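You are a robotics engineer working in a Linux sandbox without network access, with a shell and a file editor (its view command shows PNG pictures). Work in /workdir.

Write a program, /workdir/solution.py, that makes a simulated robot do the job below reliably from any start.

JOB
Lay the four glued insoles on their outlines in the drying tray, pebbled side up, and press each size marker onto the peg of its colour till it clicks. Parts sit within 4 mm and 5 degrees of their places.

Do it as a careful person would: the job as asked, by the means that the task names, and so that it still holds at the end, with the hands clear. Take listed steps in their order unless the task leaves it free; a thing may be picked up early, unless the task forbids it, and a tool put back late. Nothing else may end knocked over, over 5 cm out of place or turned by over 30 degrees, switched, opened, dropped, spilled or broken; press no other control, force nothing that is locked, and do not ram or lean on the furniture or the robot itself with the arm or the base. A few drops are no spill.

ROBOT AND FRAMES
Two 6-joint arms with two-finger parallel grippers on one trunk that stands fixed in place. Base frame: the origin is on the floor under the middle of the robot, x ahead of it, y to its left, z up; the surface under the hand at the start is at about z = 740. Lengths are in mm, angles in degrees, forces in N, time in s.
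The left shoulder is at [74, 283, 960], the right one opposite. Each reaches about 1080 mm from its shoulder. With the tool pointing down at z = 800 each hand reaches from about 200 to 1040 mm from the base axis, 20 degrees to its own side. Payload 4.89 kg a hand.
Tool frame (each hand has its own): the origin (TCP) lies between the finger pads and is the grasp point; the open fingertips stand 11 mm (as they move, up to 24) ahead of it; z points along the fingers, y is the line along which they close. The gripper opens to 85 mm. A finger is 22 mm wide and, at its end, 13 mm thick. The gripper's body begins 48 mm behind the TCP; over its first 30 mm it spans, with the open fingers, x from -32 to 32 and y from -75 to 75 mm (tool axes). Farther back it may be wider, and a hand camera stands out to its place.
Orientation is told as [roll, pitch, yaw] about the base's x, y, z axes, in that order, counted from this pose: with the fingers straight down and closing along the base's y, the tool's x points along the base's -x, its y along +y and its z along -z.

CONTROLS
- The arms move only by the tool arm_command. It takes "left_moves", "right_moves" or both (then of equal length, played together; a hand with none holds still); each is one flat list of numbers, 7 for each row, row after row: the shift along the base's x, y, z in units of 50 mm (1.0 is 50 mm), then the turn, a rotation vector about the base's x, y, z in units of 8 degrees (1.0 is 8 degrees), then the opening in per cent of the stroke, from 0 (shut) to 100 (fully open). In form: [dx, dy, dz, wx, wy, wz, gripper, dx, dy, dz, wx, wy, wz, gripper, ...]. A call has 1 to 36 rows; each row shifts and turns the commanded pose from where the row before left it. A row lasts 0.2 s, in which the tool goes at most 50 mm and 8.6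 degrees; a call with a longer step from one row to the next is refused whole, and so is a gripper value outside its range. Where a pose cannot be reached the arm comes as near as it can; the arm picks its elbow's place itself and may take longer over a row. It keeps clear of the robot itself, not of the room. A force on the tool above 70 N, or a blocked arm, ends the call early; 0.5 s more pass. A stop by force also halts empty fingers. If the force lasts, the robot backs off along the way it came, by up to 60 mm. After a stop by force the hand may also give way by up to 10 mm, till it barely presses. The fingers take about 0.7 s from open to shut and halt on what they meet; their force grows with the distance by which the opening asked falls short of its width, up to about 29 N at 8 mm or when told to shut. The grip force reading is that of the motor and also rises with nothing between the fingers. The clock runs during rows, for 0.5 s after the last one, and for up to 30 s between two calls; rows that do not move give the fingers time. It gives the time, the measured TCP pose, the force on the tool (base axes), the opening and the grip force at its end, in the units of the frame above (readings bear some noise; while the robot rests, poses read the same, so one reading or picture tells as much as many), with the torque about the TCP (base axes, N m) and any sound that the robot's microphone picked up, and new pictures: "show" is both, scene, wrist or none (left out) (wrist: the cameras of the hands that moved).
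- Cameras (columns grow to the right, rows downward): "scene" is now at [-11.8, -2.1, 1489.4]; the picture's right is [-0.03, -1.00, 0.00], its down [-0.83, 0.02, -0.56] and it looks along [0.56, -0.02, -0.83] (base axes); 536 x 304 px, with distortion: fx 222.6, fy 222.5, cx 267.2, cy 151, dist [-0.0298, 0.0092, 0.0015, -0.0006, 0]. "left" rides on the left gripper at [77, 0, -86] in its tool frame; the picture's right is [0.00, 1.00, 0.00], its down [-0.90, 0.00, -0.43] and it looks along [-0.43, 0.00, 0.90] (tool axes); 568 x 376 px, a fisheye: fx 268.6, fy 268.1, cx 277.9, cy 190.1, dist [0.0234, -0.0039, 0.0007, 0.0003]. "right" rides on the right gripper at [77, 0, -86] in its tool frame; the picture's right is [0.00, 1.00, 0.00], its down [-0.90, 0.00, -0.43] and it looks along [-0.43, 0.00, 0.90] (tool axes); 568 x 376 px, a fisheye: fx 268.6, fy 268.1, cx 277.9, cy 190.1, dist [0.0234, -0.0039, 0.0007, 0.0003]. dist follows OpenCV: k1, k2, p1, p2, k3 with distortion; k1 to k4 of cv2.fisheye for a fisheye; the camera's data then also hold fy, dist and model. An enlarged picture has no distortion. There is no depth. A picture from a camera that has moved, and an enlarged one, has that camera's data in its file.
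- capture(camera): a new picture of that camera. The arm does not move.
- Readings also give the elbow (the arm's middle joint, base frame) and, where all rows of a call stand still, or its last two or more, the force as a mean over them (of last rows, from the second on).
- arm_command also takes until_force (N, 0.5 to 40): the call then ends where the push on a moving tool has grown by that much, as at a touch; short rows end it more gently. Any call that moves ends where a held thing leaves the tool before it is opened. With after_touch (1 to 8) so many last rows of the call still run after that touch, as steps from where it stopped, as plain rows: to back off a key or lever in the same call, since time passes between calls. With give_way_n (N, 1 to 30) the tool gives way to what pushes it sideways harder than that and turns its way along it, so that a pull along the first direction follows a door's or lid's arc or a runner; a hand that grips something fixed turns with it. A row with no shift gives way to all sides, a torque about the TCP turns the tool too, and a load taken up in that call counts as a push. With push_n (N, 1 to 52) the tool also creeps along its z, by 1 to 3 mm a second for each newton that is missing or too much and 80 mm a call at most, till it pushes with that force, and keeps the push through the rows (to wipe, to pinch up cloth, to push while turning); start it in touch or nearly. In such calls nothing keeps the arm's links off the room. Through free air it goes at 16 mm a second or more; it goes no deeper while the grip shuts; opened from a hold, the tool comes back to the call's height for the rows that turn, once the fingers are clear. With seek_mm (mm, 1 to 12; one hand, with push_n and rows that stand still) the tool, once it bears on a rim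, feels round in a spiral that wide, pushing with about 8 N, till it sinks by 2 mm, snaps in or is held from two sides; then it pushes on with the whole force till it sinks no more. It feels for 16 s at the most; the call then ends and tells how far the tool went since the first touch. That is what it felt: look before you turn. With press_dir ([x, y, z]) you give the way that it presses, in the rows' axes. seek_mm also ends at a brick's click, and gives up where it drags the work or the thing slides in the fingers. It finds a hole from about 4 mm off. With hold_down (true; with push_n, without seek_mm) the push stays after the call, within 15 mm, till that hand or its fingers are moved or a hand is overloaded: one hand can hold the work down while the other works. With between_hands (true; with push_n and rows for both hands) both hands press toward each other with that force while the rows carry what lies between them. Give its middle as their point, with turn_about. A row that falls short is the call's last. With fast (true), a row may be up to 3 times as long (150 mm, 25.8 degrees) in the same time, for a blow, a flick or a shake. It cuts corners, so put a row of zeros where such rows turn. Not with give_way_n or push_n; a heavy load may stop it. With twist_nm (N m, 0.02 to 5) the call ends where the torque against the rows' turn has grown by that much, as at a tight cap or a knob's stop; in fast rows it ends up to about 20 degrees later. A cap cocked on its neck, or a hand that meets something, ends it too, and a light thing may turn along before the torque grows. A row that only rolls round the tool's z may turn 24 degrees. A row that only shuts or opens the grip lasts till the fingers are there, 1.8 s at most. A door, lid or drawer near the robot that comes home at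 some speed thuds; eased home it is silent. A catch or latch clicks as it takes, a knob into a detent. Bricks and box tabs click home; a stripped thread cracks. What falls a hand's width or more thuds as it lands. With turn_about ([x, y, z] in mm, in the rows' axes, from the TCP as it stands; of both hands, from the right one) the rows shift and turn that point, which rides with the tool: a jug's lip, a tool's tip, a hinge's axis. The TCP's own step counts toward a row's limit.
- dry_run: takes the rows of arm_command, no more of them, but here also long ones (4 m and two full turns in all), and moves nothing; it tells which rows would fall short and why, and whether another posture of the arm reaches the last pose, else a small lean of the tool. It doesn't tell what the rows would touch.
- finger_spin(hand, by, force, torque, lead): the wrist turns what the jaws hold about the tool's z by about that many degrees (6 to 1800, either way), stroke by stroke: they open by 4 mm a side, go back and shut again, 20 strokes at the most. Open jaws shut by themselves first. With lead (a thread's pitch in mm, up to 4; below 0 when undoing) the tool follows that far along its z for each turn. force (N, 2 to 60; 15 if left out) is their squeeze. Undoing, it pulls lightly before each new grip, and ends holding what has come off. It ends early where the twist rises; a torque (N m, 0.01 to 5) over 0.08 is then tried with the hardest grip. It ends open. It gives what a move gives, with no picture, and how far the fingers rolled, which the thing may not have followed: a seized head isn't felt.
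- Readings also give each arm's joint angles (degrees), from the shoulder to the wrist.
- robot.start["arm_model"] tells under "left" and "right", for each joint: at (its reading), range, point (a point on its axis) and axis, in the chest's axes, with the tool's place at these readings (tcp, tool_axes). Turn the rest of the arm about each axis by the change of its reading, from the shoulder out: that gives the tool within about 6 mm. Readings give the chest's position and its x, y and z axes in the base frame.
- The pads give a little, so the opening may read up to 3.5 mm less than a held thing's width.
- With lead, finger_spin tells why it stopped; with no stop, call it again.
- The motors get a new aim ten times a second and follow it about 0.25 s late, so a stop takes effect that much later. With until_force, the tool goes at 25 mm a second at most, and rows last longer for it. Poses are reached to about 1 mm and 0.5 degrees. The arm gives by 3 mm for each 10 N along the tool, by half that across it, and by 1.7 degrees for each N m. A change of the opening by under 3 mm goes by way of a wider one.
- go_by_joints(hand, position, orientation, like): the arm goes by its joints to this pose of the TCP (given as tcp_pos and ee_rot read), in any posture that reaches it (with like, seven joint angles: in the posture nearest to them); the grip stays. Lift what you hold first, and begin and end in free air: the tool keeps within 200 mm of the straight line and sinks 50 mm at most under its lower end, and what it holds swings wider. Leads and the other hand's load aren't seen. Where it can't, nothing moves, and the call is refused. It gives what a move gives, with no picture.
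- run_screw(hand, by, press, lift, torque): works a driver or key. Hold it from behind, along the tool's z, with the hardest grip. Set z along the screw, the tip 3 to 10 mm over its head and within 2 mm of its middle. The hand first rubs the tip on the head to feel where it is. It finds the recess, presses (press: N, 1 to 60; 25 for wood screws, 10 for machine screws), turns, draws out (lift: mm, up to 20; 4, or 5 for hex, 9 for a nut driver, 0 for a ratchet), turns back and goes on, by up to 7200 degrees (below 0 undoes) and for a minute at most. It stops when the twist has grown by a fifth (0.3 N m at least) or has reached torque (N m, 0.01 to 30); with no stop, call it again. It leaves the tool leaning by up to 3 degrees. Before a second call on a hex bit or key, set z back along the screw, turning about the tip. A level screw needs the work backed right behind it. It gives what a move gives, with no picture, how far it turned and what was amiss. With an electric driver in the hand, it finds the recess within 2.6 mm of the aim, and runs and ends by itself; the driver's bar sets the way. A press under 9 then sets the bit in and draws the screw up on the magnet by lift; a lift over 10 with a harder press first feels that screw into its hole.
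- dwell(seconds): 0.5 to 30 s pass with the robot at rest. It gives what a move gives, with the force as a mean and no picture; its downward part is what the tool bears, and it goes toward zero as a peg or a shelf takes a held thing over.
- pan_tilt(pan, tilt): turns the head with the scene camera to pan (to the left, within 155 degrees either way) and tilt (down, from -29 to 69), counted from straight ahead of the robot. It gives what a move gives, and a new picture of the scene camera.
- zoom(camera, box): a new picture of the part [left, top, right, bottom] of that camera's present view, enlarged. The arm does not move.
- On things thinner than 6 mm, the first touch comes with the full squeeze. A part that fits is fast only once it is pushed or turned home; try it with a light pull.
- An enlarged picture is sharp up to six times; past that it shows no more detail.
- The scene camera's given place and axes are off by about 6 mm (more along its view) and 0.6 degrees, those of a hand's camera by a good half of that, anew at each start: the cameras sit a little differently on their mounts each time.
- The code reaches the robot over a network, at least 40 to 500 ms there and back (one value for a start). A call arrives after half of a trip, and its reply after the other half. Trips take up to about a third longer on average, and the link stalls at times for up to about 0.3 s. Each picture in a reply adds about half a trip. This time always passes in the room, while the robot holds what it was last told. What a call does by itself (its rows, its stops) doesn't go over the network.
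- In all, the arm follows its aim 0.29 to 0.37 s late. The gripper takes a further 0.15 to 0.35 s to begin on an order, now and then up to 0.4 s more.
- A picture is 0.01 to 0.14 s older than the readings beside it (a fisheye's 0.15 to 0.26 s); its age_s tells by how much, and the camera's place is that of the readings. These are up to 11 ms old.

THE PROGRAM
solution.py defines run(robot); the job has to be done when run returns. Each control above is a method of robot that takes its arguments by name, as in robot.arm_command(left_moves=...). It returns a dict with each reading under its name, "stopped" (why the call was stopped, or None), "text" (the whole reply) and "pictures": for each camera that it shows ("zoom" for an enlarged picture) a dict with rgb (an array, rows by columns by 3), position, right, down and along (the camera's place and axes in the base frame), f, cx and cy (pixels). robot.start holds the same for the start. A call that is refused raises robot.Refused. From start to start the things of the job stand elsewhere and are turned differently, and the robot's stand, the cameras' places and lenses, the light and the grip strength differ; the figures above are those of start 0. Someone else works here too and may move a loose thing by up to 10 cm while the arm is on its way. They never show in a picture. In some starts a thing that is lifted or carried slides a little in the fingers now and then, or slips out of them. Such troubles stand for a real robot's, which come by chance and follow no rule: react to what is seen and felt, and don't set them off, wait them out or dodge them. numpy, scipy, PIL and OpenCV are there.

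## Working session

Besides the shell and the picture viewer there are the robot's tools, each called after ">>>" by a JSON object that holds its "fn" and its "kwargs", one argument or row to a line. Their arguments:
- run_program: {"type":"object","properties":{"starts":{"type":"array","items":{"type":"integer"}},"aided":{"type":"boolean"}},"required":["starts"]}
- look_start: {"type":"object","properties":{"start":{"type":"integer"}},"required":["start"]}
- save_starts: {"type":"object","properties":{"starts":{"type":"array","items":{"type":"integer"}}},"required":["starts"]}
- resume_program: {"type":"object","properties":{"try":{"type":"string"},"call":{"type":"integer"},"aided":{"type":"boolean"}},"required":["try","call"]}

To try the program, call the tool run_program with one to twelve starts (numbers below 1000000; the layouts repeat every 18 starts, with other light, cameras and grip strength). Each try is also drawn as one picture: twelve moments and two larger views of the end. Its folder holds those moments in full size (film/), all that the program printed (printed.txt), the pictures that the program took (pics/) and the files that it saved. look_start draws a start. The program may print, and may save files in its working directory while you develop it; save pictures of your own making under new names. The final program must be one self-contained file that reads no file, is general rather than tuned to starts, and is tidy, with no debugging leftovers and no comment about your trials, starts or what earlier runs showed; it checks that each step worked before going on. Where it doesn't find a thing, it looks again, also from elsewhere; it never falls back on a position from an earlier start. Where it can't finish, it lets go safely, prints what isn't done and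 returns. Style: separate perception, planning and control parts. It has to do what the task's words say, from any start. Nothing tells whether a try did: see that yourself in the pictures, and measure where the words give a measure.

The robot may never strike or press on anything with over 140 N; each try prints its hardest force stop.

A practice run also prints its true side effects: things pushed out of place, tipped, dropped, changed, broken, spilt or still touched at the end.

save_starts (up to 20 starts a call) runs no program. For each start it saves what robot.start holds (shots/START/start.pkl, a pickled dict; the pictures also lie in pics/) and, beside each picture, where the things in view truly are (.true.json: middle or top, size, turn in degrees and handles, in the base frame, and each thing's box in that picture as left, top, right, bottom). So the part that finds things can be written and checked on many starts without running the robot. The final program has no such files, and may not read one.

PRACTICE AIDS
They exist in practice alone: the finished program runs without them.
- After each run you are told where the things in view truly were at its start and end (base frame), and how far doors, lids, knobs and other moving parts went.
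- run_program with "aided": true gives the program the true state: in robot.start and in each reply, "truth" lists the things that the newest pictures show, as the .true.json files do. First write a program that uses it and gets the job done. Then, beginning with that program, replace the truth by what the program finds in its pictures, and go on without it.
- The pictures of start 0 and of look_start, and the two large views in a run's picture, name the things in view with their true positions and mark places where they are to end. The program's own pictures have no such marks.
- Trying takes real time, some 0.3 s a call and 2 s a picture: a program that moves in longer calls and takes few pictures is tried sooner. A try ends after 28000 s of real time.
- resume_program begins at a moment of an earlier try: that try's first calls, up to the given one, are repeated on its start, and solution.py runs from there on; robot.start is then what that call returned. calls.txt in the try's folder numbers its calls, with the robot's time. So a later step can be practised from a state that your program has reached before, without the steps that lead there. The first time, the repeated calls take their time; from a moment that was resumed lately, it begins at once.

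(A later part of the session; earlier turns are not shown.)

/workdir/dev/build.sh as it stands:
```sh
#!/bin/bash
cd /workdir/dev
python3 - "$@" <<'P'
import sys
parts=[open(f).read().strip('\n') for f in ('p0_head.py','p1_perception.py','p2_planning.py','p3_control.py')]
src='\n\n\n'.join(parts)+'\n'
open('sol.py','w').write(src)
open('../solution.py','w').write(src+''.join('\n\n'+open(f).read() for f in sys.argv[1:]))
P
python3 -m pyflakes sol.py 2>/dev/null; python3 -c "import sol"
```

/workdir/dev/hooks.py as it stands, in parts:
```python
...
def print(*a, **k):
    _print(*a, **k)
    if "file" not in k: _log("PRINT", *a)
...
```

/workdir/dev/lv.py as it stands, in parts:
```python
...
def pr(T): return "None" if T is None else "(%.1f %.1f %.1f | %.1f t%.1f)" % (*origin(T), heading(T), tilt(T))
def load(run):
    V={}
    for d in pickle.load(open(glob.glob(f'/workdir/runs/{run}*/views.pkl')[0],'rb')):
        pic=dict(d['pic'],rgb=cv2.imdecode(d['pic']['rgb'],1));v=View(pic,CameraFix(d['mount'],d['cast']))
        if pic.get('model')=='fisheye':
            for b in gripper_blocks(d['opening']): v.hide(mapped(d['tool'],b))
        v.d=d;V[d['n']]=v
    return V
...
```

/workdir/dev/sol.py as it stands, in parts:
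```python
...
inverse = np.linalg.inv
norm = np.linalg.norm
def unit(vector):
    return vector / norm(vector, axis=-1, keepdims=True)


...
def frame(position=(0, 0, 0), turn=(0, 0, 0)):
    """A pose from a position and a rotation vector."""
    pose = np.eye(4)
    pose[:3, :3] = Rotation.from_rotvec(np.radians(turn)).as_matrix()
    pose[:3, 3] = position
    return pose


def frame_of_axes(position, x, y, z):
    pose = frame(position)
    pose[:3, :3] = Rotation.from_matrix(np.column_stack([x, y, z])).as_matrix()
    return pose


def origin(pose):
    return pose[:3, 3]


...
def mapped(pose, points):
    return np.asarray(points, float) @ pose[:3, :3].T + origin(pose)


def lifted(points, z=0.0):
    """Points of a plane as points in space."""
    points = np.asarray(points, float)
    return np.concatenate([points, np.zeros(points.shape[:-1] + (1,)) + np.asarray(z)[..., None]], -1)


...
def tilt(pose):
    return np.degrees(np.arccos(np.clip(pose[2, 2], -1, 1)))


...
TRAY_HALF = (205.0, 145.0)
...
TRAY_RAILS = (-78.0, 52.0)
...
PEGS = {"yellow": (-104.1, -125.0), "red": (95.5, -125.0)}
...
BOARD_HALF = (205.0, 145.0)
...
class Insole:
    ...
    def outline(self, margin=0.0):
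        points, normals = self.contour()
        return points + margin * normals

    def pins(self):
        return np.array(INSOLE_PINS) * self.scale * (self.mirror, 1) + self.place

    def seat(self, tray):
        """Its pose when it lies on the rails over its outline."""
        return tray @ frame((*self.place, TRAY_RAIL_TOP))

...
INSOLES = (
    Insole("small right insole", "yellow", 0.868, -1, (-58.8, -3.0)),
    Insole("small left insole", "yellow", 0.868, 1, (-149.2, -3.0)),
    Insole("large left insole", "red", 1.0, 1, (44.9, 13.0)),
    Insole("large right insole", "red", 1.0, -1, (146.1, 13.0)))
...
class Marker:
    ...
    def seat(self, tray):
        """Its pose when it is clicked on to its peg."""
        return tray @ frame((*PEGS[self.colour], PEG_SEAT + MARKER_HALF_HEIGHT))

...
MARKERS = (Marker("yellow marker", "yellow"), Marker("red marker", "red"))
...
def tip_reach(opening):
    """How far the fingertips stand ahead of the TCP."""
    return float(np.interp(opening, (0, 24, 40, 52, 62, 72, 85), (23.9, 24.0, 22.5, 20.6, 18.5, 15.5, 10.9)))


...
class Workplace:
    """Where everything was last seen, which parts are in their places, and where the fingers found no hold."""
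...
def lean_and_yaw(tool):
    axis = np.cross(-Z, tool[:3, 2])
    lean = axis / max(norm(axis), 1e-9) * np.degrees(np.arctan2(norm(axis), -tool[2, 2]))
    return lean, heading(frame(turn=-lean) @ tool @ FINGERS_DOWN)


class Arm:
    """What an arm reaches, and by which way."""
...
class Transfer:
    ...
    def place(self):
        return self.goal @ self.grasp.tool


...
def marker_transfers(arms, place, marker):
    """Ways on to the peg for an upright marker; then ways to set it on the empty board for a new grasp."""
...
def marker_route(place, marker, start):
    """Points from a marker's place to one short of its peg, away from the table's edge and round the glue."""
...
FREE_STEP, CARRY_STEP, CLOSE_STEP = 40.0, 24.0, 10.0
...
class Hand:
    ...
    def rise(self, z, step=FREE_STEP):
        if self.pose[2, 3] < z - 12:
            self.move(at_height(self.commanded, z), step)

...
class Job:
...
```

```bash
cd /workdir/dev; grep -n -A60 "PRINT yellow marker" ../runs/020_start110/log.txt | cut -c1-260 | head -90; python3 - <<'E'
import pickle
s=pickle.load(open('/workdir/shots/2/start.pkl','rb'))
print(s.keys()); print(s['arm_model']['right']['point'][0], s['chest position'])
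E
```

```text
210:[152|320] PRINT yellow marker: a move was cut short: stopped in row 11 (right hand): the held thing left the tool; the commanded pose is now the measured one
211-[153|322]   grip 32.0 32.2 0.0
212-[154|324]   move right (466.7 -114.1 840.0 | y-0.2 l-0.1,0.1) err [-0.6  0.   0.1] [-0.  0.  0.]
213-[155|330]   move right (430.1 -629.9 1050.0 | y-47.9 l-0.0,-0.0) err [ 1.1 -0.6 -0.9] [ 0.1 -0.1  0.3]
214-[156|331] furniture ['(584.5 -342.0 746.0 | -89.5 t0.0)', '(553.0 82.5 748.0 | 90.0 t0.0)'] [  5.1 -13.3]
215-[157|331] search 157 yellow marker (465.0 -81.5 755.0 | 0.0 t0.0)
216-[157|331] search 157 red marker (407.0 254.5 755.0 | 0.0 t0.0)
217-[159|339]   move right (643.8 -333.2 876.0 | y-4.7 l-0.0,-0.0) err [ 0.7 -0.1 -0.2] [-0.1  0.1 -0.1]
218-[160|339]  tray 160 ('(586.6 -344.8 746.0 | -89.9 t0.0)', 142, array([89.6, 81.1]))
219-[162|346]   move right (465.0 -81.5 865.0 | y25.2 l0.0,-0.0) err [-1.   0.1  0.1] [-0.   0.1  0.1]
220-[163|346]  board 163 (563.5 84.0 748.0 | 89.5 t0.0)
221-[163|346]  tray 163 ('(587.1 -345.2 746.0 | -90.0 t0.0)', 103, array([91.8, 80.2]))
222-[165|350]   move right (473.0 -79.5 840.0 | y25.0 l0.0,-0.0) err [0.2 0.1 1.2] [-0.   0.1  0.3]
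223-[168|356]   move right (473.0 -79.5 840.0 | y135.0 l0.0,0.0) err [-0.2  0.4  0.1] [-0.1  0.1  0.1]
224-[172|369]   move right (473.0 -79.5 840.0 | y-85.0 l-0.0,-0.0) err [-0.4 -0.2  0.8] [-0.   0.1 -0. ]
225-[176|381]   move right (463.2 -116.5 837.4 | y77.3 l24.4,-5.5) err [-0.4 -0.3  0.1] [0.  0.1 0. ]
226-[177|381]  marker [166, 169, 173, 177] (471.0 -81.4 760.2 | 77.3 t88.0) [0.2 1.  0. ] 0.25 [(-0.19, 0), (-0.19, 0), (0.43, 1), (-0.72, 0)] true[471.0, -81.0, 760.0] y161.0 t88 z[744.0, 775.0]
227-[178|381] PLAN yellow marker right (459.7 -79.6 780.1 | y-13.2 l-4.8,-29.7) -> (550.7 -65.9 779.9 | y-0.5 l-0.3,-30.0) w22.0 o40.0 False
228-[179|384]   grip 40.0 40.2 0.0
229-[180|391]   move right (459.7 -79.6 840.0 | y-13.2 l-4.8,-29.7) err [ 0.2 -0.6  0.4] [-0.   0.2  0.1]
230-[181|393]   move right (459.7 -79.6 804.0 | y-13.2 l-4.8,-29.7) err [ 0.  -0.7 -0.9] [-0.1 -0.2  0.2]
231-[182|393]  marker again 182 (471.0 -81.3 759.9 | 77.3 t88.0) 0.16 true[471.0, -81.0, 760.0] y161.0 t88 z[744.0, 775.0]
232-[183|396]   feel (459.7 -79.5 779.8 | y-13.2 l-4.8,-29.7) free at [-1.3 -0.4 -0.7] F [ 0.2  0.3 -0.7] T [ 3.  0. -1.]
233-[184|398]   grip 0 22.3 30.4
234-[185|401]   move right (458.3 -79.9 813.3 | y-13.1 l-4.8,-29.9) err [ 0.7  0.3 -1.5] [ 0.  0. -0.]
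235-[186|403]   move right (549.7 -63.9 811.8 | y-13.1 l-4.8,-29.9) err [-0.4  0.9 -0.8] [ 0.  0. -0.]
236-[187|406]   move right (549.5 -65.9 811.8 | y-0.3 l-0.2,-30.2) err [ 0.3 -0.3 -0.1] [-0.2 -0.2  0. ]
237-[188|408]   move right (549.5 -65.9 791.3 | y-0.3 l-0.2,-30.2) err [ 0.1 -0.3 -0.5] [-0.3 -0.2 -0. ]
238-[189|410]   feel (549.5 -65.9 776.3 | y-0.3 l-0.2,-30.2) stopped at [0.7 0.  2.4] F [ 0.5 -0.4  0.8] T [ 3. -2.  1.]
239-[190|412]   grip 30.0 30.3 0.1
240-[191|415]   move right (550.2 -65.9 840.0 | y-0.3 l-0.3,-30.3) err [-0.4 -0.1 -0.2] [ 0.   0.4 -0.1]
241-[193|419]   move right (562.2 -66.0 870.0 | y22.6 l0.0,-0.0) err [-0.4 -0.4  0.1] [ 0.3  0.  -0.4]
242-[194|419]  board 194 (565.0 85.5 748.0 | 90.0 t0.0)
243-[196|422]   move right (564.2 -66.0 840.0 | y22.5 l0.0,-0.0) err [-0.5  0.1 -0.3] [ 0.3  0.  -0.3]
244-[199|429]   move right (564.2 -66.0 840.0 | y132.5 l0.0,0.0) err [-0.4  0.5  0.2] [-0.2  0.1 -0.2]
245-[203|441]   move right (564.2 -66.0 840.0 | y-87.5 l-0.0,-0.0) err [-0.7 -0.3 -0.6] [ 0.1  0.1 -0.1]
246-[207|454]   move right (562.2 -102.9 837.4 | y88.5 l25.0,-0.6) err [-0.4  0.6 -0.1] [0.  0.2 0.2]
247-[208|454]  marker [197, 200, 204, 208] (563.0 -67.0 760.3 | 88.7 t88.0) [0. 1. 0.] 0.2 [(-0.11, 0), (-0.27, 0), (0.44, 1), (-0.72, 0)] true[563.0, -67.0, 760.0] y172.0 t88 z[744.0, 775.0]
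248-[209|454] PLAN yellow marker right (563.2 -57.1 778.8 | y88.7 l-28.0,0.7) -> (565.0 -3.0 778.5 | y90.0 l40.0,-0.0) w24.0 o42.0 False
249-[210|458]   grip 42.0 42.3 0.0
250-[211|462]   move right (563.2 -57.1 840.0 | y88.7 l-28.0,0.7) err [-0.6 -1.2  0.2] [-0.1  0.2 -0.1]
251-[212|464]   move right (563.2 -57.1 804.2 | y88.7 l-28.0,0.7) err [-0.4 -0.5  0.5] [ 0.   0.2 -0.2]
252-[213|464]  marker again 213 (562.7 -66.5 759.8 | 88.7 t88.0) 0.36 true[563.0, -67.0, 760.0] y172.0 t88 z[744.0, 775.0]
253-[214|467]   feel (562.9 -56.6 778.3 | y88.7 l-28.0,0.7) free at [ 0.   0.5 -0.2] F [1.1 0.3 0.2] T [ 1.  2. -2.]
254-[215|469]   grip 0 23.6 29.8
255-[216|472]   move right (562.9 -56.0 812.3 | y88.5 l-28.0,0.5) err [-0.7  0.3 -0.8] [ 0. -0. -0.]
256-[217|474]   move right (565.2 20.9 811.5 | y88.5 l-28.0,0.5) err [-0.1  0.5 -0.8] [ 0. -0. -0.]
257-[218|479]   move right (565.1 -2.6 809.7 | y90.1 l40.0,0.2) err [-0.3  0.2  0.4] [-0.1 -0.3 -0.1]
258-[219|482]   move right (565.1 -2.6 790.9 | y90.1 l40.0,0.2) err [ 0.4  0.2 -0.3] [-0.1 -0.3 -0.1]
259-[220|484]   feel (565.1 -2.6 775.9 | y90.1 l40.0,0.2) stopped at [1.1 0.6 3.1] F [-0.4 -0.4  1.8] T [-2.  1. -1.]
260-[221|485]   grip 32.0 32.1 0.1
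261-[222|488]   move right (566.2 -2.0 840.0 | y90.1 l40.0,-0.0) err [0.  0.4 0.6] [ 0.   0.4 -0. ]
262-[224|494]   move right (565.0 10.5 872.4 | y28.8 l0.0,-0.0) err [-2.2  0.4 -0.5] [0.3 0.1 0. ]
263-[225|494]  board 225 (565.0 84.0 748.0 | 89.5 t0.0)
264-[227|497]   move right (569.0 8.5 840.0 | y28.5 l0.0,-0.0) err [-1.2 -1.   0.7] [-0.2  0.1 -0.2]
265-[230|504]   move right (569.0 8.5 840.0 | y138.5 l0.0,0.0) err [-0.6 -0.2  0.5] [-0.2 -0.1 -0.2]
266-[234|516]   move right (569.0 8.5 840.0 | y-81.5 l-0.0,-0.0) err [-0.6 -0.3  0. ] [-0.2  0.2 -0.2]
267-[235|516]  marker [228, 231, 235] (566.1 6.8 759.9 | 0.0 t0.0) [0. 0. 1.] 0.2 [(0.92, 1), (0.91, 1), (0.91, 1)] true[566.0, 7.0, 759.0] y109.0 t0 z[748.0, 770.0]
268-[236|516] PLAN yellow marker right (566.1 6.8 776.9 | y0.0 l0.0,-0.0) -> (462.0 -241.2 780.0 | y0.0 l0.0,-0.0) w24.0 o42.0 True
269-[237|520]   grip 42.0 41.8 0.0
270-[238|524]   move right (566.1 6.8 840.0 | y0.0 l0.0,-0.0) err [-0.  -0.2  0.5] [ 0.2  0.  -0. ]
dict_keys(['stopped', 'text', 't', 'left_tcp_pos', 'left_ee_rot', 'left_wrist_force', 'left_wrist_torque', 'left_opening', 'left_grip_force', 'left_joint angles', 'left_elbow', 'right_tcp_pos', 'right_ee_rot', 'right_wrist_force', 'right_wrist_torque', 'right_opening', 'right_grip_force', 'right_joint angles', 'right_elbow', 'chest position', 'chest axes', 'head pan, tilt', 'pictures', 'arm_model'])
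[60.0, -420.0, 0.0] [-0.1, 0.1, 959.9]
```

```bash
cd /workdir/dev; cat > resume.py <<'E'
# ---- resume shim ----
_run2 = run
_init = Job.__init__
def _init2(self, robot):
    _init(self, robot)
    self.place.done.update(INSOLES)
    for hand in self.hands:
        hand.asked_opening = 40.0
        hand.rise(850, CLOSE_STEP)
Job.__init__ = _init2
class _R:
    def __init__(s, r):
        s._r = r; s.Refused = r.Refused
        pics = {n: r.capture(camera=n)["pictures"][n] for n in ("left", "right")}
        s.start = dict(r.dwell(seconds=0.5), pictures=pics, arm_model={"right": {"point": [[60., -420., 0.]]}, "left": {"point": [[60., 420., 0.]]}})
        s.start.setdefault("head pan, tilt", (0, 55))
    def __getattr__(s, k): return getattr(s._r, k)
def run(robot): _run2(_R(robot))
E
python3 - <<'E'
import pickle
s=pickle.load(open('/workdir/shots/2/start.pkl','rb'))
print(s['arm_model']['left']['point'][0])
E
cat > short.py <<'E'
ATTEMPTS = 1
E
./build.sh hooks.py resume.py short.py
```

```text
[60.0, 420.0, 0.0]
```

>>> {"fn": "resume_program", "kwargs": {
  "try": "019_start110",
  "call": 178,
  "aided": true
}}

```text
start 110: the program ran to its end; ended at 576 s after 87 calls; force stops 0; side effects: none; picture: runs/021_start110/film.png
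truly, at the start (base frame, mm): drying tray middle [587.0, -344.0, 753.0], turned -90.0 degrees; small left insole middle [577.0, 134.0, 764.0], turned -92.0 degrees; small right insole middle [585.0, -70.0, 764.0], turned -91.0 degrees; large left insole middle [581.0, 32.0, 764.0], turned -88.0 degrees; large right insole middle [581.0, 240.0, 764.0], turned -89.0 degrees; size marker middle [404.0, 1.0, 751.0], turned 95.0 degrees; size marker middle [421.0, 261.0, 759.0], turned 107.0 degrees; sample label middle [733.0, 455.0, 815.0], turned -90.0 degrees; insole board middle [565.0, 85.0, 750.0], turned -90.0 degrees; label feeder middle [771.0, 454.0, 777.0], turned -90.0 degrees; orange-banded insole pair middle [632.0, 469.0, 749.0], turned -178.0 degrees; drying tray leaflet middle [868.0, -118.0, 873.0], turned -94.0 degrees; green-banded insole pair middle [538.0, 470.0, 749.0], turned 178.0 degrees; yellow-banded insole pair middle [444.0, 469.0, 749.0], turned -177.0 degrees
truly, at the end (base frame, mm): drying tray middle [587.0, -344.0, 753.0], turned -90.0 degrees; small left insole middle [585.0, -195.0, 757.0], turned -90.0 degrees; small right insole middle [583.0, -284.0, 757.0], turned -90.0 degrees; large left insole middle [581.0, 32.0, 764.0], turned -89.0 degrees; large right insole middle [599.0, -491.0, 757.0], turned -90.0 degrees; size marker middle [461.0, -240.0, 763.0], turned 100.0 degrees; size marker middle [527.0, -54.0, 759.0], turned 18.0 degrees; sample box right inner wall middle [540.0, 653.0, 741.0], turned to 0.0 degrees (shut 90.0, open 0.0); sample box right front ear middle [448.0, 747.0, 741.0], turned to -0.0 degrees (shut 90.0, open 0.0); yellow duster middle [550.0, -724.0, 754.0]; sample box right wall top middle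 [540.0, 692.0, 741.0], turned to 0.0 degrees (shut 90.0, open 0.0); yellow-banded insole pair middle [444.0, 469.0, 749.0], turned -177.0 degrees; sample box right outer wall middle [540.0, 732.0, 741.0], turned to -0.0 degrees (shut 90.0, open 0.0); green-banded insole pair middle [538.0, 470.0, 749.0], turned 178.0 degrees; sample box right back ear middle [631.0, 747.0, 741.0], turned to 0.0 degrees (shut 90.0, open 0.0); orange-banded insole pair middle [632.0, 469.0, 749.0], turned -178.0 degrees
truly, parts that move: sample box right inner wall turns from 90 (shut) to 0 (open) degrees: 0 at the start, 0 to 0 on the way, 0 at the end; sample box right front ear turns from 90 (shut) to 0 (open) degrees: -0 at the start, -0 to -0 on the way, -0 at the end; sample box right wall top turns from 90 (shut) to 0 (open) degrees: 0 at the start, 0 to 0 on the way, 0 at the end; sample box right outer wall turns from 90 (shut) to 0 (open) degrees: -0 at the start, -0 to -0 on the way, -0 at the end; sample box right back ear turns from 90 (shut) to 0 (open) degrees: 0 at the start, 0 to 0 on the way, 0 at the end
red marker: it has slid far in the fingers
Stopped: red marker did not work.
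Not done: red marker
calls 84 real 342 sim 576.1 {'pan_tilt': [1, 2.3], 'zoom': [12, 30.2], 'dry_run': [16, 24.3], 'arm_command': [45, 228.4], 'capture': [10, 25.0]} cpu 27
```

```bash
cd /workdir/dev; tail -42 ../runs/021_start110/log.txt | cut -c1-260; python3 -c "import mujoco; print(mujoco.__version__)"; python3 -c "import pybullet"
```

```text
[40|464]   move right (467.0 -114.7 814.4 | y0.0 l0.0,-0.0) err [0.1 0.  0.8] [ 0.  -0.  -0.1]
[41|464]  in fingers 41 [ 0.5  0.4  0.3  0.3  0.3  0.4  0.5  0.1  0.  -0.   0.  -0.1 -0.1 -0.2] (467.5 -114.7 794.8 | 0.0 t0.0) expected (467.5 -114.7 794.8 | 0.0 t0.0) true[467.0, -115.0, 794.0] y99.0 t0 z[783.0, 805.0]
[42|464]  tray 42 ('(587.2 -344.6 746.0 | -89.9 t0.0)', 76, array([62.5, 44.2]))
[43|470]   move right (461.6 -240.8 815.2 | y0.0 l0.0,-0.0) err [ 0.6  0.4 -0.2] [ 0.  -0.  -0.1]
[44|470]  tray 44 ('(587.1 -344.4 746.0 | -89.9 t0.0)', 95, array([65.4, 50.2]))
[45|474]   move right (461.5 -240.6 801.4 | y0.0 l0.0,-0.0) err [-0.3  0.2 -0.4] [ 0.  -0.  -0.1]
[46|476] HEARD snap
[46|476]   feel (461.5 -240.6 778.4 | y0.0 l0.0,-0.0) stopped at [-0.2  0.2  5.7] F [-0.8 -0.3 -2.5] T [-1. -9. -2.]
[47|478]   grip 32.0 31.7 0.1
[48|481]   move right (461.4 -240.5 840.0 | y-0.1 l-0.0,-0.1) err [ 0.6 -0.2  1.3] [ 0.  -0.   0.4]
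[50|483]   move right (461.8 -240.6 838.0 | y6.3 l0.0,-0.0) err [0.5 0.6 0.1] [ 0.  -0.1 -0.1]
[51|483]  tray 51 ('(587.2 -344.6 746.0 | -89.9 t0.0)', 124, array([69. , 49.1]))
[52|483]  mounted 52 True [0.4 0.6 0.7] (461.9 -240.8 763.0 | -89.9 t0.0) true[461.0, -240.0, 763.0] y100.0 t0 z[752.0, 774.0]
[54|492]   move right (422.5 256.8 865.0 | y51.8 l0.0,-0.0) err [-0.1  1.1  0.2] [-0.1 -0.   0.1]
[55|492]  board 55 (565.0 84.0 748.0 | 90.0 t0.0)
[57|494]   move right (422.5 262.8 840.0 | y52.1 l0.0,-0.0) err [-0.9 -0.7  0.2] [-0.2  0.   0.2]
[60|501]   move right (422.5 262.8 840.0 | y162.1 l0.0,0.0) err [-0.6  0.7  0. ] [-0.1 -0.2  0.1]
[64|514]   move right (422.5 262.8 840.0 | y-57.9 l-0.0,-0.0) err [-0.2 -0.1  0.8] [0.  0.1 0. ]
[65|514]  marker [58, 61, 65] (421.1 260.8 760.2 | 0.0 t0.0) [0. 0. 1.] 0.23 [(0.92, 1), (0.92, 1), (0.91, 1)] true[421.0, 261.0, 759.0] y106.0 t0 z[748.0, 770.0]
[66|514] PLAN red marker right (421.1 260.8 777.2 | y0.0 l0.0,-0.0) -> (462.4 -440.4 780.0 | y0.1 l0.0,-0.0) w24.0 o42.0 True
[67|518]   grip 42.0 41.5 0.0
[68|521]   move right (421.1 260.8 840.0 | y0.0 l0.0,-0.0) err [-0.2  0.9  0.7] [ 0.   0.1 -0.1]
[69|523]   move right (421.1 260.8 805.3 | y0.0 l0.0,-0.0) err [-0.2  0.2  0.5] [ 0.   0.1 -0.1]
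[70|523]  marker again 70 (421.5 261.1 759.9 | 0.0 t0.0) 0.17 true[421.0, 261.0, 759.0] y106.0 t0 z[748.0, 770.0]
[71|527]   feel (421.5 261.1 776.9 | y0.0 l0.0,-0.0) free at [-0.6  0.9 -0.7] F [-0.4  0.6  0. ] T [ 1.  0. -3.]
[72|528]   grip 0 23.7 29.9
[73|531]   move right (420.8 262.0 810.3 | y-0.1 l0.0,0.1) err [ 0.1 -0.1 -0.4] [ 0. -0.  0.]
[74|533]   move right (464.4 261.9 809.9 | y-0.1 l0.0,0.1) err [-0.3 -0.8  0. ] [ 0. -0.  0.]
[75|540]   move right (467.0 -114.9 809.9 | y-0.1 l0.0,0.1) err [-0.5 -0.5  0.6] [ 0. -0.  0.]
[76|544]   move right (467.6 -336.9 809.9 | y0.0 l-0.0,0.1) err [-1.   0.1 -0.2] [ 0.  -0.  -0.1]
[77|544]  in fingers 77 [-18.9 -19.4 -18.7 -16.7 -17.8 -17.6 -16.1  17.2  20.3  22.3  23.3  22.9  21.3  18.7] False expected (467.2 -336.8 793.4 | 0.0 t0.0) true[464.0, -336.0, 834.0] y84.0 t100 z[817.0, 852.0]
[77|544] PRINT red marker: it has slid far in the fingers
[77|544] PRINT Stopped: red marker did not work.
[78|549]   move right (467.0 -114.9 809.9 | y-0.1 l0.0,0.1) err [-0.   0.4  0. ] [ 0.2 -0.  -0. ]
[79|555]   move right (464.4 261.9 809.9 | y-0.1 l0.0,0.1) err [ 0.7  0.1 -0.1] [ 0.2 -0.  -0. ]
[80|561]   move right (564.4 -66.0 809.9 | y-0.1 l0.0,0.1) err [ 0.5 -0.   0.6] [-0.1  0.   0. ]
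[81|565]   feel (564.4 -66.0 772.3 | y-0.1 l0.0,0.1) free at [0.2 0.1 0.2] F [-0.2 -0.4 -0.2] T [2. 0. 4.]
[82|566]   grip 32.0 32.1 0.1
[83|570]   move right (564.5 -65.8 840.0 | y-0.1 l-0.0,0.1) err [-0.8 -0.2 -0.7] [-0.1  0.   0. ]
[84|576]   move right (430.1 -629.9 1050.0 | y-47.9 l-0.0,-0.0) err [-0.9  0.8 -0.2] [ 0.3 -0.1  0. ]
[84|576] PRINT Not done: red marker
[84|576] PRINT calls 84 real 342 sim 576.1 {'pan_tilt': [1, 2.3], 'zoom': [12, 30.2], 'dry_run': [16, 24.3], 'arm_command': [45, 228.4], 'capture': [10, 25.0]} cpu 27
3.10.0Traceback (most recent call last):
  File "<string>", line 1, in <module>
    import pybullet
ModuleNotFoundError: No module named 'pybullet'
```

```bash
cd /workdir/dev; ./build.sh; cat > dropsim.py <<'E'
"""My own rough model: where does a marker come to rest after a fall along its route?"""
from lv import *
import json, mujoco
def layout(s):
    st=pickle.load(open(f'/workdir/shots/{s}/start.pkl','rb')); T={}
    for f in glob.glob(f'/workdir/shots/{s}/pics/*.true.json'):
        j=json.load(open(f))
        for t in (j if isinstance(j,list) else j['things']): T[(t['name'],tuple(np.round(t['centre'])))]=t
    g=lambda n:[t for t in T.values() if t['name']==n]
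    tr=g('drying tray')[0]; bo=g('insole board')[0]
    place=Workplace(tray=frame((*tr['centre'][:2],746),tr['yaw']*Z),board=frame((*bo['centre'][:2],748),bo['yaw']*Z))
    place.done.update(INSOLES)
    return st,place,[np.array(t['centre']) for t in g('size marker')]
def model(place):
    G=[];A=[]
    def q(P): x,y,z,w=Rotation.from_matrix(P[:3,:3]).as_quat(); return f'pos="{P[0,3]/1e3} {P[1,3]/1e3} {P[2,3]/1e3}" quat="{w} {x} {y} {z}"'
    def box(P,c,h,z0,z1): G.append(f'<geom type="box" size="{h[0]/1e3} {h[1]/1e3} {(z1-z0)/2e3}" {q(P@frame((*c,(z0+z1)/2)))}/>')
    def cyl(P,c,r,z0,z1): G.append(f'<geom type="cylinder" size="{r/1e3} {(z1-z0)/2e3}" {q(P@frame((*c,(z0+z1)/2)))}/>')
    B,T=place.board,place.tray
    box(B,(0,0),BOARD_HALF,-8,0)
    for y in (-75,55): box(B,(0,y),(205,5),0,12)
    for c in ((-103,-125),(103,-125)): cyl(B,c,4,0,12)
    box(T,(0,0),TRAY_HALF,-6,0)
    for s in (1,-1): box(T,(0,s*143),(205,2),0,5); box(T,(s*203,0),(2,145),0,5)
    for y in TRAY_RAILS: box(T,(0,y),(205,2),0,7)
    for k,i in enumerate(INSOLES):
        for p in i.pins(): cyl(T,p,2.5,0,21)
        o=i.outline()[::3]
        for j,(a,b) in enumerate(((-130,-25),(-35,25),(15,130))):
            pts=o[(o[:,1]>a)&(o[:,1]<b)]; v=np.vstack([mapped(i.seat(T),lifted(pts,z)) for z in (0,8)])/1e3
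            A.append(f'<mesh name="m{k}{j}" vertex="{" ".join(map(str,v.ravel()))}"/>'); G.append(f'<geom type="mesh" mesh="m{k}{j}"/>')
    for p in PEGS.values(): cyl(T,p,9,0,6); cyl(T,p,3,0,20)
    return mujoco.MjModel.from_xml_string(f'<mujoco><option timestep="0.001" cone="elliptic"/><default><geom condim="6" friction="0.6 0.002 0.0004" solref="0.004 0.6"/></default><asset>{"".join(A)}</asset><worldbody><geom type="plane" size="2 2 .1" pos="0 0 .74"/>{"".join(G)}<body><freejoint/><geom type="cylinder" size=".012 .011" mass=".008"/></body></worldbody></mujoco>')
if __name__=='__main__':
    rng=np.random.default_rng(0); out=[]
    for s in range(18):
        try: st,place,ms=layout(s)
        except Exception as e: print(s,e); continue
        m=model(place); d=mujoco.MjData(m)
        for k in range(30):
            mk=MARKERS[k%2]; start=ms[k%len(ms)] if ms else mapped(place.board,(0,-160,0))
            r=np.array([start,*marker_route(place,mk,start),origin(mk.seat(place.tray))]); r[:,2]=794
            L=np.append(0,np.cumsum(norm(np.diff(r,axis=0),axis=1))); u=rng.uniform(0,L[-1]); i=min(np.searchsorted(L,u)-1,len(r)-2)
            p=r[i]+(r[i+1]-r[i])*(u-L[i])/(L[i+1]-L[i]); v=unit(r[i+1]-r[i])*rng.uniform(0,120)+rng.normal(0,40,3)
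            mujoco.mj_resetData(m,d); x,y,z,w=Rotation.from_rotvec(rng.normal(0,0.5,3)).as_quat()
            d.qpos[:]=(*p/1e3,w,x,y,z); d.qvel[:]=(*v/1e3,*rng.normal(0,6,3)); mujoco.mj_step(m,d,3000)
            P=frame(d.qpos[:3]*1e3); P[:3,:3]=Rotation.from_quat(np.roll(d.qpos[3:],-1)).as_matrix(); out.append((s,k%2,P))
    pickle.dump(out,open('drops.pkl','wb'))
    print(len(out),np.histogram([tilt(P) for *_,P in out],[0,7,20,45,70,83,97,110,135,173,181])[0])
E
time python3 dropsim.py
cat > t_drop.py <<'E'
from dropsim import *
out=pickle.load(open('drops.pkl','rb')); part,n=map(int,sys.argv[1:3]); only=[int(a) for a in sys.argv[3:]]
def canon(P):
    for flip in (0,180):
        if abs(tilt(P)-flip)<7: return frame(origin(P),flip*Y)
    level=unit(np.cross(Z,P[:3,2])); return frame_of_axes(origin(P),np.cross(level,P[:3,2]),level,P[:3,2])
def tl(T): l,y=lean_and_yaw(T); return '(%.0f %.0f %.0f y%.0f l%.0f,%.0f)'%(*origin(T),y,*l[:2])
cache={}; bad=[]
for j,(s,k,P) in enumerate(out):
    if j%n!=part or (only and j not in only): continue
    if s not in cache: cache[s]=layout(s)
    st,place,_=cache[s]; mk=MARKERS[k]; place.loose={mk:canon(P)}; place.done={*INSOLES,*MARKERS[:k]}
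    arms=[(0,Arm('right',st)),(3,Arm('left',st))]; t0=time.time()
    p=next(marker_transfers(arms,place,mk),None)
    if p is None: bad.append(j)
    if p is None or only: print(j,s,pr(P),P[:3,2],'tray',mapped(inverse(place.tray),origin(P)).round(),'board',mapped(inverse(place.board),origin(P)).round(),p and (p.arm.name,tl(p.pick),'w%.1f o%.1f'%(p.grasp.width,p.grasp.opening),'%.1f'%(mapped(p.pick,tip_reach(p.grasp.width)*Z)[2]-P[2,3])),'%.1f'%(time.time()-t0),flush=True)
print('no plan:',len(bad),*bad)
E
export OMP_NUM_THREADS=1 OPENBLAS_NUM_THREADS=1; (timeout 500 python3 t_drop.py 0 2 > d0.txt & timeout 500 python3 t_drop.py 1 2 > d1.txt; wait); cat d0.txt d1.txt | cut -c1-170
```

```text
540 [157  16  13   4   8 324   1   1   0  16]
8 0 (413.5 -66.8 758.0 | 5.6 t90.0) [-0.1  1.  -0. ] tray [-132. -122.   12.] board [ 302. -101.   10.] None 1.0
20 0 (414.4 -21.2 758.0 | 7.2 t90.0) [ 0.12 -0.99 -0.  ] tray [-178. -121.   12.] board [ 256. -101.   10.] None 1.0
22 0 (415.1 -72.4 758.0 | -12.5 t90.0) [-0.22 -0.98  0.  ] tray [-127. -121.   12.] board [ 307. -100.   10.] None 1.0
38 1 (451.8 -135.3 758.0 | 132.7 t90.0) [0.73 0.68 0.  ] tray [-170. -122.   12.] board [ 270. -113.   10.] None 1.0
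50 1 (456.7 -83.9 752.0 | -17.9 t90.0) [-0.31 -0.95  0.  ] tray [-221. -117.    6.] board [ 219. -108.    4.] None 0.9
58 1 (454.8 -174.8 758.0 | 59.9 t89.9) [-0.87  0.5   0.  ] tray [-130. -119.   12.] board [ 310. -110.   10.] None 1.0
80 2 (472.1 -177.3 758.0 | -132.6 t89.9) [-0.74  0.68  0.  ] tray [-167. -115.   12.] board [262. -93.  10.] None 0.8
108 3 (341.1 -131.1 752.6 | -90.3 t90.4) [-1.   -0.   -0.01] tray [-217. -128.    7.] board [ 216. -124.    5.] None 0.9
112 3 (346.9 -208.3 758.0 | -27.9 t90.0) [0.47 0.88 0.  ] tray [-140. -122.   12.] board [ 293. -118.   10.] None 1.1
124 4 (293.4 -133.7 758.0 | 56.0 t90.1) [ 0.83 -0.56 -0.  ] tray [-124. -119.   12.] board [ 319. -122.   10.] None 1.6
126 4 (288.7 -123.9 758.0 | 31.1 t90.0) [ 0.52 -0.86 -0.  ] tray [-134. -123.   12.] board [ 309. -126.   10.] None 1.5
166 5 (416.6 -119.5 758.0 | -24.7 t90.0) [0.42 0.91 0.  ] tray [-136. -121.   12.] board [ 305. -148.   10.] None 1.0
188 6 (467.9 -126.2 758.0 | -93.7 t90.0) [-1.    0.06 -0.  ] tray [-131. -124.   12.] board [311. -97.  10.] None 1.0
212 7 (373.2 -132.1 759.9 | -45.3 t16.2) [0.02 0.28 0.96] tray [-125. -122.   14.] board [ 315. -152.   12.] None 0.9
262 8 (447.7 25.0 760.0 | 131.6 t90.0) [-0.75 -0.67 -0.  ] tray [-339.  -92.   14.] board [ 95. -96.  12.] None 1.1
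266 8 (408.2 -153.2 758.0 | 147.8 t90.0) [-0.53 -0.85 -0.  ] tray [-159. -119.   12.] board [ 273. -136.   10.] None 1.0
320 10 (388.7 -222.7 758.0 | -19.6 t90.0) [-0.33 -0.94 -0.  ] tray [-132. -126.   12.] board [ 300. -157.   10.] None 1.0
332 11 (397.2 -78.4 758.0 | -36.1 t90.0) [ 0.59  0.81 -0.  ] tray [-127. -118.   12.] board [ 313. -118.   10.] None 1.1
360 12 (476.9 -120.2 759.7 | -8.2 t14.9) [0.08 0.25 0.97] tray [-126. -118.   14.] board [305. -88.  12.] None 0.9
386 12 (474.2 -81.8 758.0 | 19.3 t90.0) [-0.33  0.94  0.  ] tray [-164. -121.   12.] board [267. -91.  10.] None 1.0
392 13 (442.6 -127.2 758.0 | 23.7 t90.0) [-0.4   0.92  0.  ] tray [-128. -122.   12.] board [ 312. -122.   10.] None 0.9
394 13 (438.4 -132.7 760.4 | 41.9 t19.6) [-0.03  0.33  0.94] tray [-122. -127.   14.] board [ 318. -127.   12.] None 0.9
406 13 (450.1 -170.7 758.0 | -171.4 t90.0) [ 0.15 -0.99  0.  ] tray [ -84. -115.   12.] board [ 356. -115.   10.] None 1.0
408 13 (471.0 -145.3 758.0 | 179.6 t90.0) [-0.01 -1.    0.  ] tray [-110.  -94.   12.] board [330. -94.  10.] None 0.9
414 13 (432.2 -134.8 760.8 | -45.9 t72.0) [-0.85 -0.42  0.31] tray [-120. -133.   15.] board [ 320. -133.   13.] None 1.0
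416 13 (474.0 -34.6 755.0 | -60.3 t69.9) [ 0.67 -0.66  0.34] tray [-220.  -91.    9.] board [220. -91.   7.] None 0.9
420 14 (644.7 -302.7 758.0 | -16.9 t90.0) [-0.29 -0.96  0.  ] tray [ 148. -122.   12.] board [338. 130.  10.] None 1.3
430 14 (637.6 -325.3 757.0 | -79.0 t0.0) [0. 0. 1.] tray [ 126. -113.   11.] board [360. 123.   9.] None 4.0
434 14 (659.8 -534.3 758.0 | 78.6 t90.0) [ 0.98 -0.2   0.  ] tray [ -84. -125.   12.] board [569. 145.  10.] None 1.1
438 14 (664.3 -533.8 759.8 | 35.1 t79.8) [ 0.65 -0.74  0.18] tray [ -84. -129.   14.] board [569. 149.  12.] None 1.1
444 14 (665.0 -531.2 758.0 | 9.8 t90.0) [-0.17  0.99 -0.  ] tray [ -81. -130.   12.] board [566. 150.  10.] None 1.0
448 14 (629.7 -346.0 757.0 | 60.7 t180.0) [-0. -0. -1.] tray [ 106. -104.   11.] board [381. 115.   9.] None 2.1
454 15 (705.1 -283.2 758.0 | 179.4 t90.0) [ 0.01  1.   -0.  ] tray [  64. -131.   12.] board [385. 118.  10.] None 1.6
476 15 (650.7 -119.7 752.0 | 62.0 t90.0) [ 0.88 -0.47 -0.  ] tray [227. -77.   6.] board [221.  67.   4.] None 1.3
484 16 (312.2 -221.5 758.0 | 19.3 t90.0) [-0.33  0.94  0.  ] tray [-137. -117.   12.] board [ 307. -103.   10.] None 1.0
492 16 (314.9 -136.1 752.0 | -60.6 t90.0) [0.87 0.49 0.  ] tray [-222. -110.    6.] board [ 221. -100.    4.] None 1.0
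498 16 (294.7 -274.7 761.4 | 35.9 t28.3) [0.47 0.02 0.88] tray [ -85. -137.   15.] board [ 360. -120.   13.] None 1.0
538 17 (334.5 -70.8 758.0 | -10.8 t90.0) [0.19 0.98 0.  ] tray [-187. -110.   12.] board [ 256. -131.   10.] None 1.6
no plan: 38 8 20 22 38 50 58 80 108 112 124 126 166 188 212 262 266 320 332 360 386 392 394 406 408 414 416 420 430 434 438 444 448 454 476 484 492 498 538
3 0 (417.5 -137.5 758.0 | -4.8 t90.0) [-0.08 -1.   -0.  ] tray [ -62. -119.   12.] board [372. -97.  10.] None 1.0
17 0 (419.1 168.3 760.0 | -55.5 t90.1) [-0.82 -0.57 -0.  ] tray [-367. -113.   14.] board [ 67. -96.  12.] None 0.9
23 0 (404.7 -114.7 760.0 | 16.1 t78.2) [-0.45  0.87  0.2 ] tray [ -85. -132.   14.] board [ 350. -110.   12.] None 0.8
25 0 (407.3 -64.0 758.0 | 81.2 t90.0) [-0.99  0.15  0.  ] tray [-135. -128.   12.] board [ 299. -108.   10.] None 1.0
27 0 (422.0 297.9 760.0 | 79.9 t90.0) [-0.98  0.17 -0.  ] tray [-497. -107.   14.] board [-63. -93.  12.] None 0.7
39 1 (449.3 -229.0 758.0 | 3.7 t90.0) [ 0.06 -1.   -0.  ] tray [ -76. -125.   12.] board [ 364. -116.   10.] None 1.0
63 2 (491.8 -156.3 760.2 | 146.3 t81.6) [0.49 0.86 0.15] tray [-188.  -95.   14.] board [241. -73.  12.] None 1.0
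65 2 (471.8 -269.7 758.0 | -32.4 t90.0) [-0.54 -0.84 -0.  ] tray [ -74. -115.   12.] board [355. -93.  10.] None 0.9
77 2 (469.6 -206.8 757.0 | 35.8 t0.0) [-0.  0.  1.] tray [-137. -117.   11.] board [292. -95.   9.] None 4.0
79 2 (466.0 -302.9 758.0 | 70.0 t90.0) [-0.94  0.34  0.  ] tray [ -41. -121.   12.] board [388. -99.  10.] None 1.0
81 2 (463.3 -185.5 758.0 | 32.1 t90.0) [-0.53  0.85  0.  ] tray [-159. -124.   12.] board [ 270. -102.   10.] None 0.9
85 2 (460.8 -199.5 758.0 | 85.8 t90.0) [-1.    0.07 -0.  ] tray [-144. -126.   12.] board [ 285. -104.   10.] None 1.0
95 3 (351.9 -408.2 757.0 | 170.8 t180.0) [ 0.  0. -1.] tray [  60. -117.   11.] board [ 493. -113.    9.] None 1.8
119 3 (339.7 -282.2 758.0 | -2.8 t90.0) [-0.05 -1.    0.  ] tray [ -66. -129.   12.] board [ 367. -125.   10.] None 1.0
125 4 (312.8 -37.4 752.0 | -30.8 t90.0) [ 0.51  0.86 -0.  ] tray [-221.  -99.    6.] board [ 222. -102.    4.] None 1.8
135 4 (290.1 -124.1 758.0 | -9.4 t90.0) [-0.16 -0.99 -0.  ] tray [-134. -122.   12.] board [ 309. -125.   10.] None 0.9
139 4 (295.9 -318.3 758.0 | -164.6 t90.0) [-0.26  0.96 -0.  ] tray [  60. -116.   12.] board [ 503. -119.   10.] None 0.9
143 4 (285.0 -189.6 757.0 | -26.3 t0.0) [-0. -0.  1.] tray [ -68. -127.   11.] board [ 375. -130.    9.] None 4.6
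145 4 (324.1 -146.4 762.1 | -48.9 t56.0) [0.74 0.37 0.56] tray [-112.  -88.   16.] board [331. -91.  14.] None 1.7
151 5 (417.6 -111.6 758.0 | 23.3 t90.0) [-0.4   0.92 -0.  ] tray [-144. -119.   12.] board [ 297. -147.   10.] None 0.9
163 5 (422.3 -310.6 758.0 | -31.9 t90.0) [0.53 0.85 0.  ] tray [  55. -122.   12.] board [ 496. -143.   10.] None 1.6
191 6 (466.0 -121.6 757.0 | 59.1 t0.0) [-0.  0.  1.] tray [-135. -126.   11.] board [307. -99.   9.] None 4.7
199 6 (471.5 -189.9 758.0 | 77.4 t90.0) [-0.98  0.22  0.  ] tray [ -67. -121.   12.] board [375. -94.  10.] None 1.0
201 6 (458.7 -134.1 760.2 | 153.7 t76.6) [-0.3  -0.93  0.23] tray [-123. -133.   14.] board [ 319. -106.   12.] None 0.9
207 6 (468.6 -128.1 758.0 | -50.9 t90.1) [-0.78 -0.63 -0.  ] tray [-129. -123.   12.] board [313. -96.  10.] None 1.0
209 6 (492.2 -143.9 758.0 | -97.3 t90.0) [ 0.99 -0.13  0.  ] tray [-113. -100.   12.] board [329. -73.  10.] None 1.4
211 7 (368.7 -131.8 759.0 | -52.5 t84.3) [-0.74 -0.67  0.1 ] tray [-126. -127.   13.] board [ 314. -157.   11.] None 1.1
239 7 (379.2 -174.4 758.0 | 134.0 t90.0) [-0.72 -0.69 -0.  ] tray [ -83. -118.   12.] board [ 357. -147.   10.] None 1.4
249 8 (413.8 -142.6 758.0 | -52.8 t90.0) [-0.8 -0.6  0. ] tray [-170. -114.   12.] board [ 263. -130.   10.] None 1.1
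265 8 (405.8 -232.6 760.5 | -49.8 t20.5) [-0.35  0.01  0.94] tray [ -80. -116.   15.] board [ 353. -138.   13.] None 1.3
279 9 (493.9 -179.2 758.0 | -54.9 t90.1) [-0.82 -0.58 -0.  ] tray [-167. -123.   12.] board [ 264. -121.   10.] None 1.1
281 9 (491.3 -268.0 757.0 | 1.5 t0.0) [-0. -0.  1.] tray [ -78. -126.   11.] board [ 353. -124.    9.] None 4.0
287 9 (518.6 31.2 760.0 | -47.1 t90.1) [-0.73 -0.68 -0.  ] tray [-377.  -98.   14.] board [ 54. -96.  12.] None 1.0
305 10 (421.8 -245.0 758.0 | 167.9 t90.0) [-0.21 -0.98  0.  ] tray [-110.  -93.   12.] board [ 324. -125.   10.] None 1.1
309 10 (399.1 -175.0 758.0 | 116.1 t90.0) [0.9  0.44 0.  ] tray [-180. -116.   12.] board [ 253. -145.   10.] None 1.2
315 10 (394.2 -270.7 758.0 | -63.7 t90.0) [ 0.9   0.44 -0.  ] tray [ -84. -121.   12.] board [ 349. -153.   10.] None 0.9
317 10 (396.4 -408.8 758.0 | 24.3 t90.0) [-0.41  0.91 -0.  ] tray [  54. -119.   12.] board [ 487. -156.   10.] None 0.8
323 10 (390.4 -284.3 757.0 | 43.1 t0.0) [-0. -0.  1.] tray [ -71. -125.   11.] board [ 362. -157.    9.] None 2.0
327 10 (399.3 -373.3 758.0 | -39.7 t90.0) [-0.64 -0.77 -0.  ] tray [  18. -116.   12.] board [ 451. -152.   10.] None 0.5
335 11 (404.8 -87.9 758.0 | 31.8 t90.0) [-0.53  0.85 -0.  ] tray [-117. -110.   12.] board [ 323. -110.   10.] None 0.5
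345 11 (396.5 -73.6 758.0 | -5.5 t90.0) [-0.1 -1.  -0. ] tray [-131. -119.   12.] board [ 309. -119.   10.] None 1.0
353 11 (398.8 -267.4 758.0 | 101.4 t90.0) [0.98 0.2  0.  ] tray [  62. -116.   12.] board [ 502. -116.   10.] None 1.0
357 11 (398.6 -264.7 758.0 | 29.7 t90.1) [-0.5   0.87 -0.  ] tray [  60. -116.   12.] board [ 500. -116.   10.] None 0.9
359 11 (390.9 -146.3 758.0 | 44.5 t90.0) [-0.7   0.71 -0.  ] tray [ -59. -124.   12.] board [ 381. -124.   10.] None 0.9
365 12 (465.8 -108.3 758.0 | 11.9 t90.0) [ 0.21 -0.98 -0.  ] tray [-138. -129.   12.] board [293. -99.  10.] None 0.9
371 12 (465.4 -308.1 758.0 | 9.6 t90.0) [ 0.17 -0.99 -0.  ] tray [  62. -130.   12.] board [ 493. -100.   10.] None 1.1
385 12 (471.4 -178.2 758.0 | 100.5 t90.0) [-0.98 -0.18 -0.  ] tray [ -68. -124.   12.] board [363. -94.  10.] None 1.1
391 13 (447.0 -123.3 758.0 | 85.0 t90.0) [-1.    0.09 -0.  ] tray [-132. -118.   12.] board [ 308. -118.   10.] None 1.0
405 13 (447.1 -173.7 758.0 | -0.0 t90.0) [ 0.  1. -0.] tray [ -81. -118.   12.] board [ 359. -118.   10.] None 1.0
411 13 (448.6 -331.0 758.0 | -6.8 t90.0) [0.12 0.99 0.  ] tray [  76. -116.   12.] board [ 516. -116.   10.] None 0.9
413 13 (446.2 -326.7 758.0 | -79.2 t90.0) [-0.98 -0.19  0.  ] tray [  72. -119.   12.] board [ 512. -119.   10.] None 1.0
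421 14 (545.6 140.3 760.0 | -132.5 t90.1) [ 0.74 -0.68 -0.  ] tray [596. -46.  14.] board [-105.   31.   12.] None 1.2
427 14 (646.3 -303.9 758.0 | 134.1 t90.0) [ 0.72  0.7  -0.  ] tray [ 147. -123.   12.] board [339. 131.  10.] None 1.6
437 14 (604.7 -131.8 760.0 | 26.8 t90.0) [-0.45  0.89  0.  ] tray [321. -91.  14.] board [167.  90.  12.] None 1.4
445 14 (641.6 -333.6 758.0 | 19.4 t90.0) [-0.33  0.94 -0.  ] tray [ 117. -117.   12.] board [369. 127.  10.] None 1.1
451 15 (666.1 -38.3 760.0 | 90.7 t90.0) [ 1.    0.01 -0.  ] tray [309. -92.  14.] board [140.  84.  12.] None 1.0
453 15 (702.4 -128.9 752.0 | 96.0 t90.0) [ 0.99  0.11 -0.  ] tray [ 218. -128.    6.] board [231. 118.   4.] None 1.1
467 15 (676.5 -247.1 758.0 | 81.4 t90.0) [-0.99  0.15 -0.  ] tray [ 100. -103.   12.] board [349.  90.  10.] None 0.9
469 15 (664.9 -68.4 760.0 | -132.2 t90.1) [-0.74  0.67 -0.  ] tray [279. -91.  14.] board [170.  82.  12.] None 0.9
471 15 (850.2 -46.2 752.0 | -178.6 t90.0) [ 0.02 -1.   -0.  ] tray [ 301. -276.    6.] board [151. 268.   4.] None 1.1
477 15 (752.5 -119.5 752.0 | 173.0 t90.0) [ 0.12  0.99 -0.  ] tray [ 228. -179.    6.] board [222. 169.   4.] None 1.0
479 15 (663.6 -54.2 760.0 | -5.6 t90.0) [0.1 1.  0. ] tray [293. -90.  14.] board [156.  81.  12.] None 0.9
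485 16 (313.9 -231.5 758.0 | -25.9 t90.0) [-0.44 -0.9   0.  ] tray [-127. -116.   12.] board [ 317. -101.   10.] None 1.1
491 16 (313.5 -433.7 758.0 | -67.7 t90.0) [-0.93 -0.38 -0.  ] tray [  75. -127.   12.] board [ 519. -102.   10.] None 1.0
499 16 (301.4 -230.3 758.0 | -0.5 t90.0) [ 0.01  1.   -0.  ] tray [-129. -128.   12.] board [ 315. -114.   10.] None 1.2
501 16 (300.3 -198.0 758.0 | -152.3 t90.1) [ 0.46 -0.89 -0.  ] tray [-161. -127.   12.] board [ 283. -115.   10.] None 1.4
503 16 (317.6 -409.0 758.0 | -10.1 t90.0) [0.17 0.98 0.  ] tray [  51. -121.   12.] board [494. -97.  10.] None 1.6
507 16 (316.4 -236.2 760.0 | -49.6 t16.7) [0.08 0.27 0.96] tray [-122. -113.   14.] board [321. -99.  12.] None 1.6
509 16 (303.1 -229.0 758.0 | -55.8 t90.0) [-0.83 -0.56 -0.  ] tray [-130. -126.   12.] board [ 314. -112.   10.] None 1.3
519 17 (324.2 -98.7 758.0 | 44.9 t90.0) [ 0.71 -0.71  0.  ] tray [-160. -122.   12.] board [ 284. -141.   10.] None 1.4
no plan: 70 3 17 23 25 27 39 63 65 77 79 81 85 95 119 125 135 139 143 145 151 163 191 199 201 207 209 211 239 249 265 279 281 287 305 309 315 317 323 327 335 345 353 357 
real	1m4.198s
user	0m58.839s
sys	0m0.223s
```

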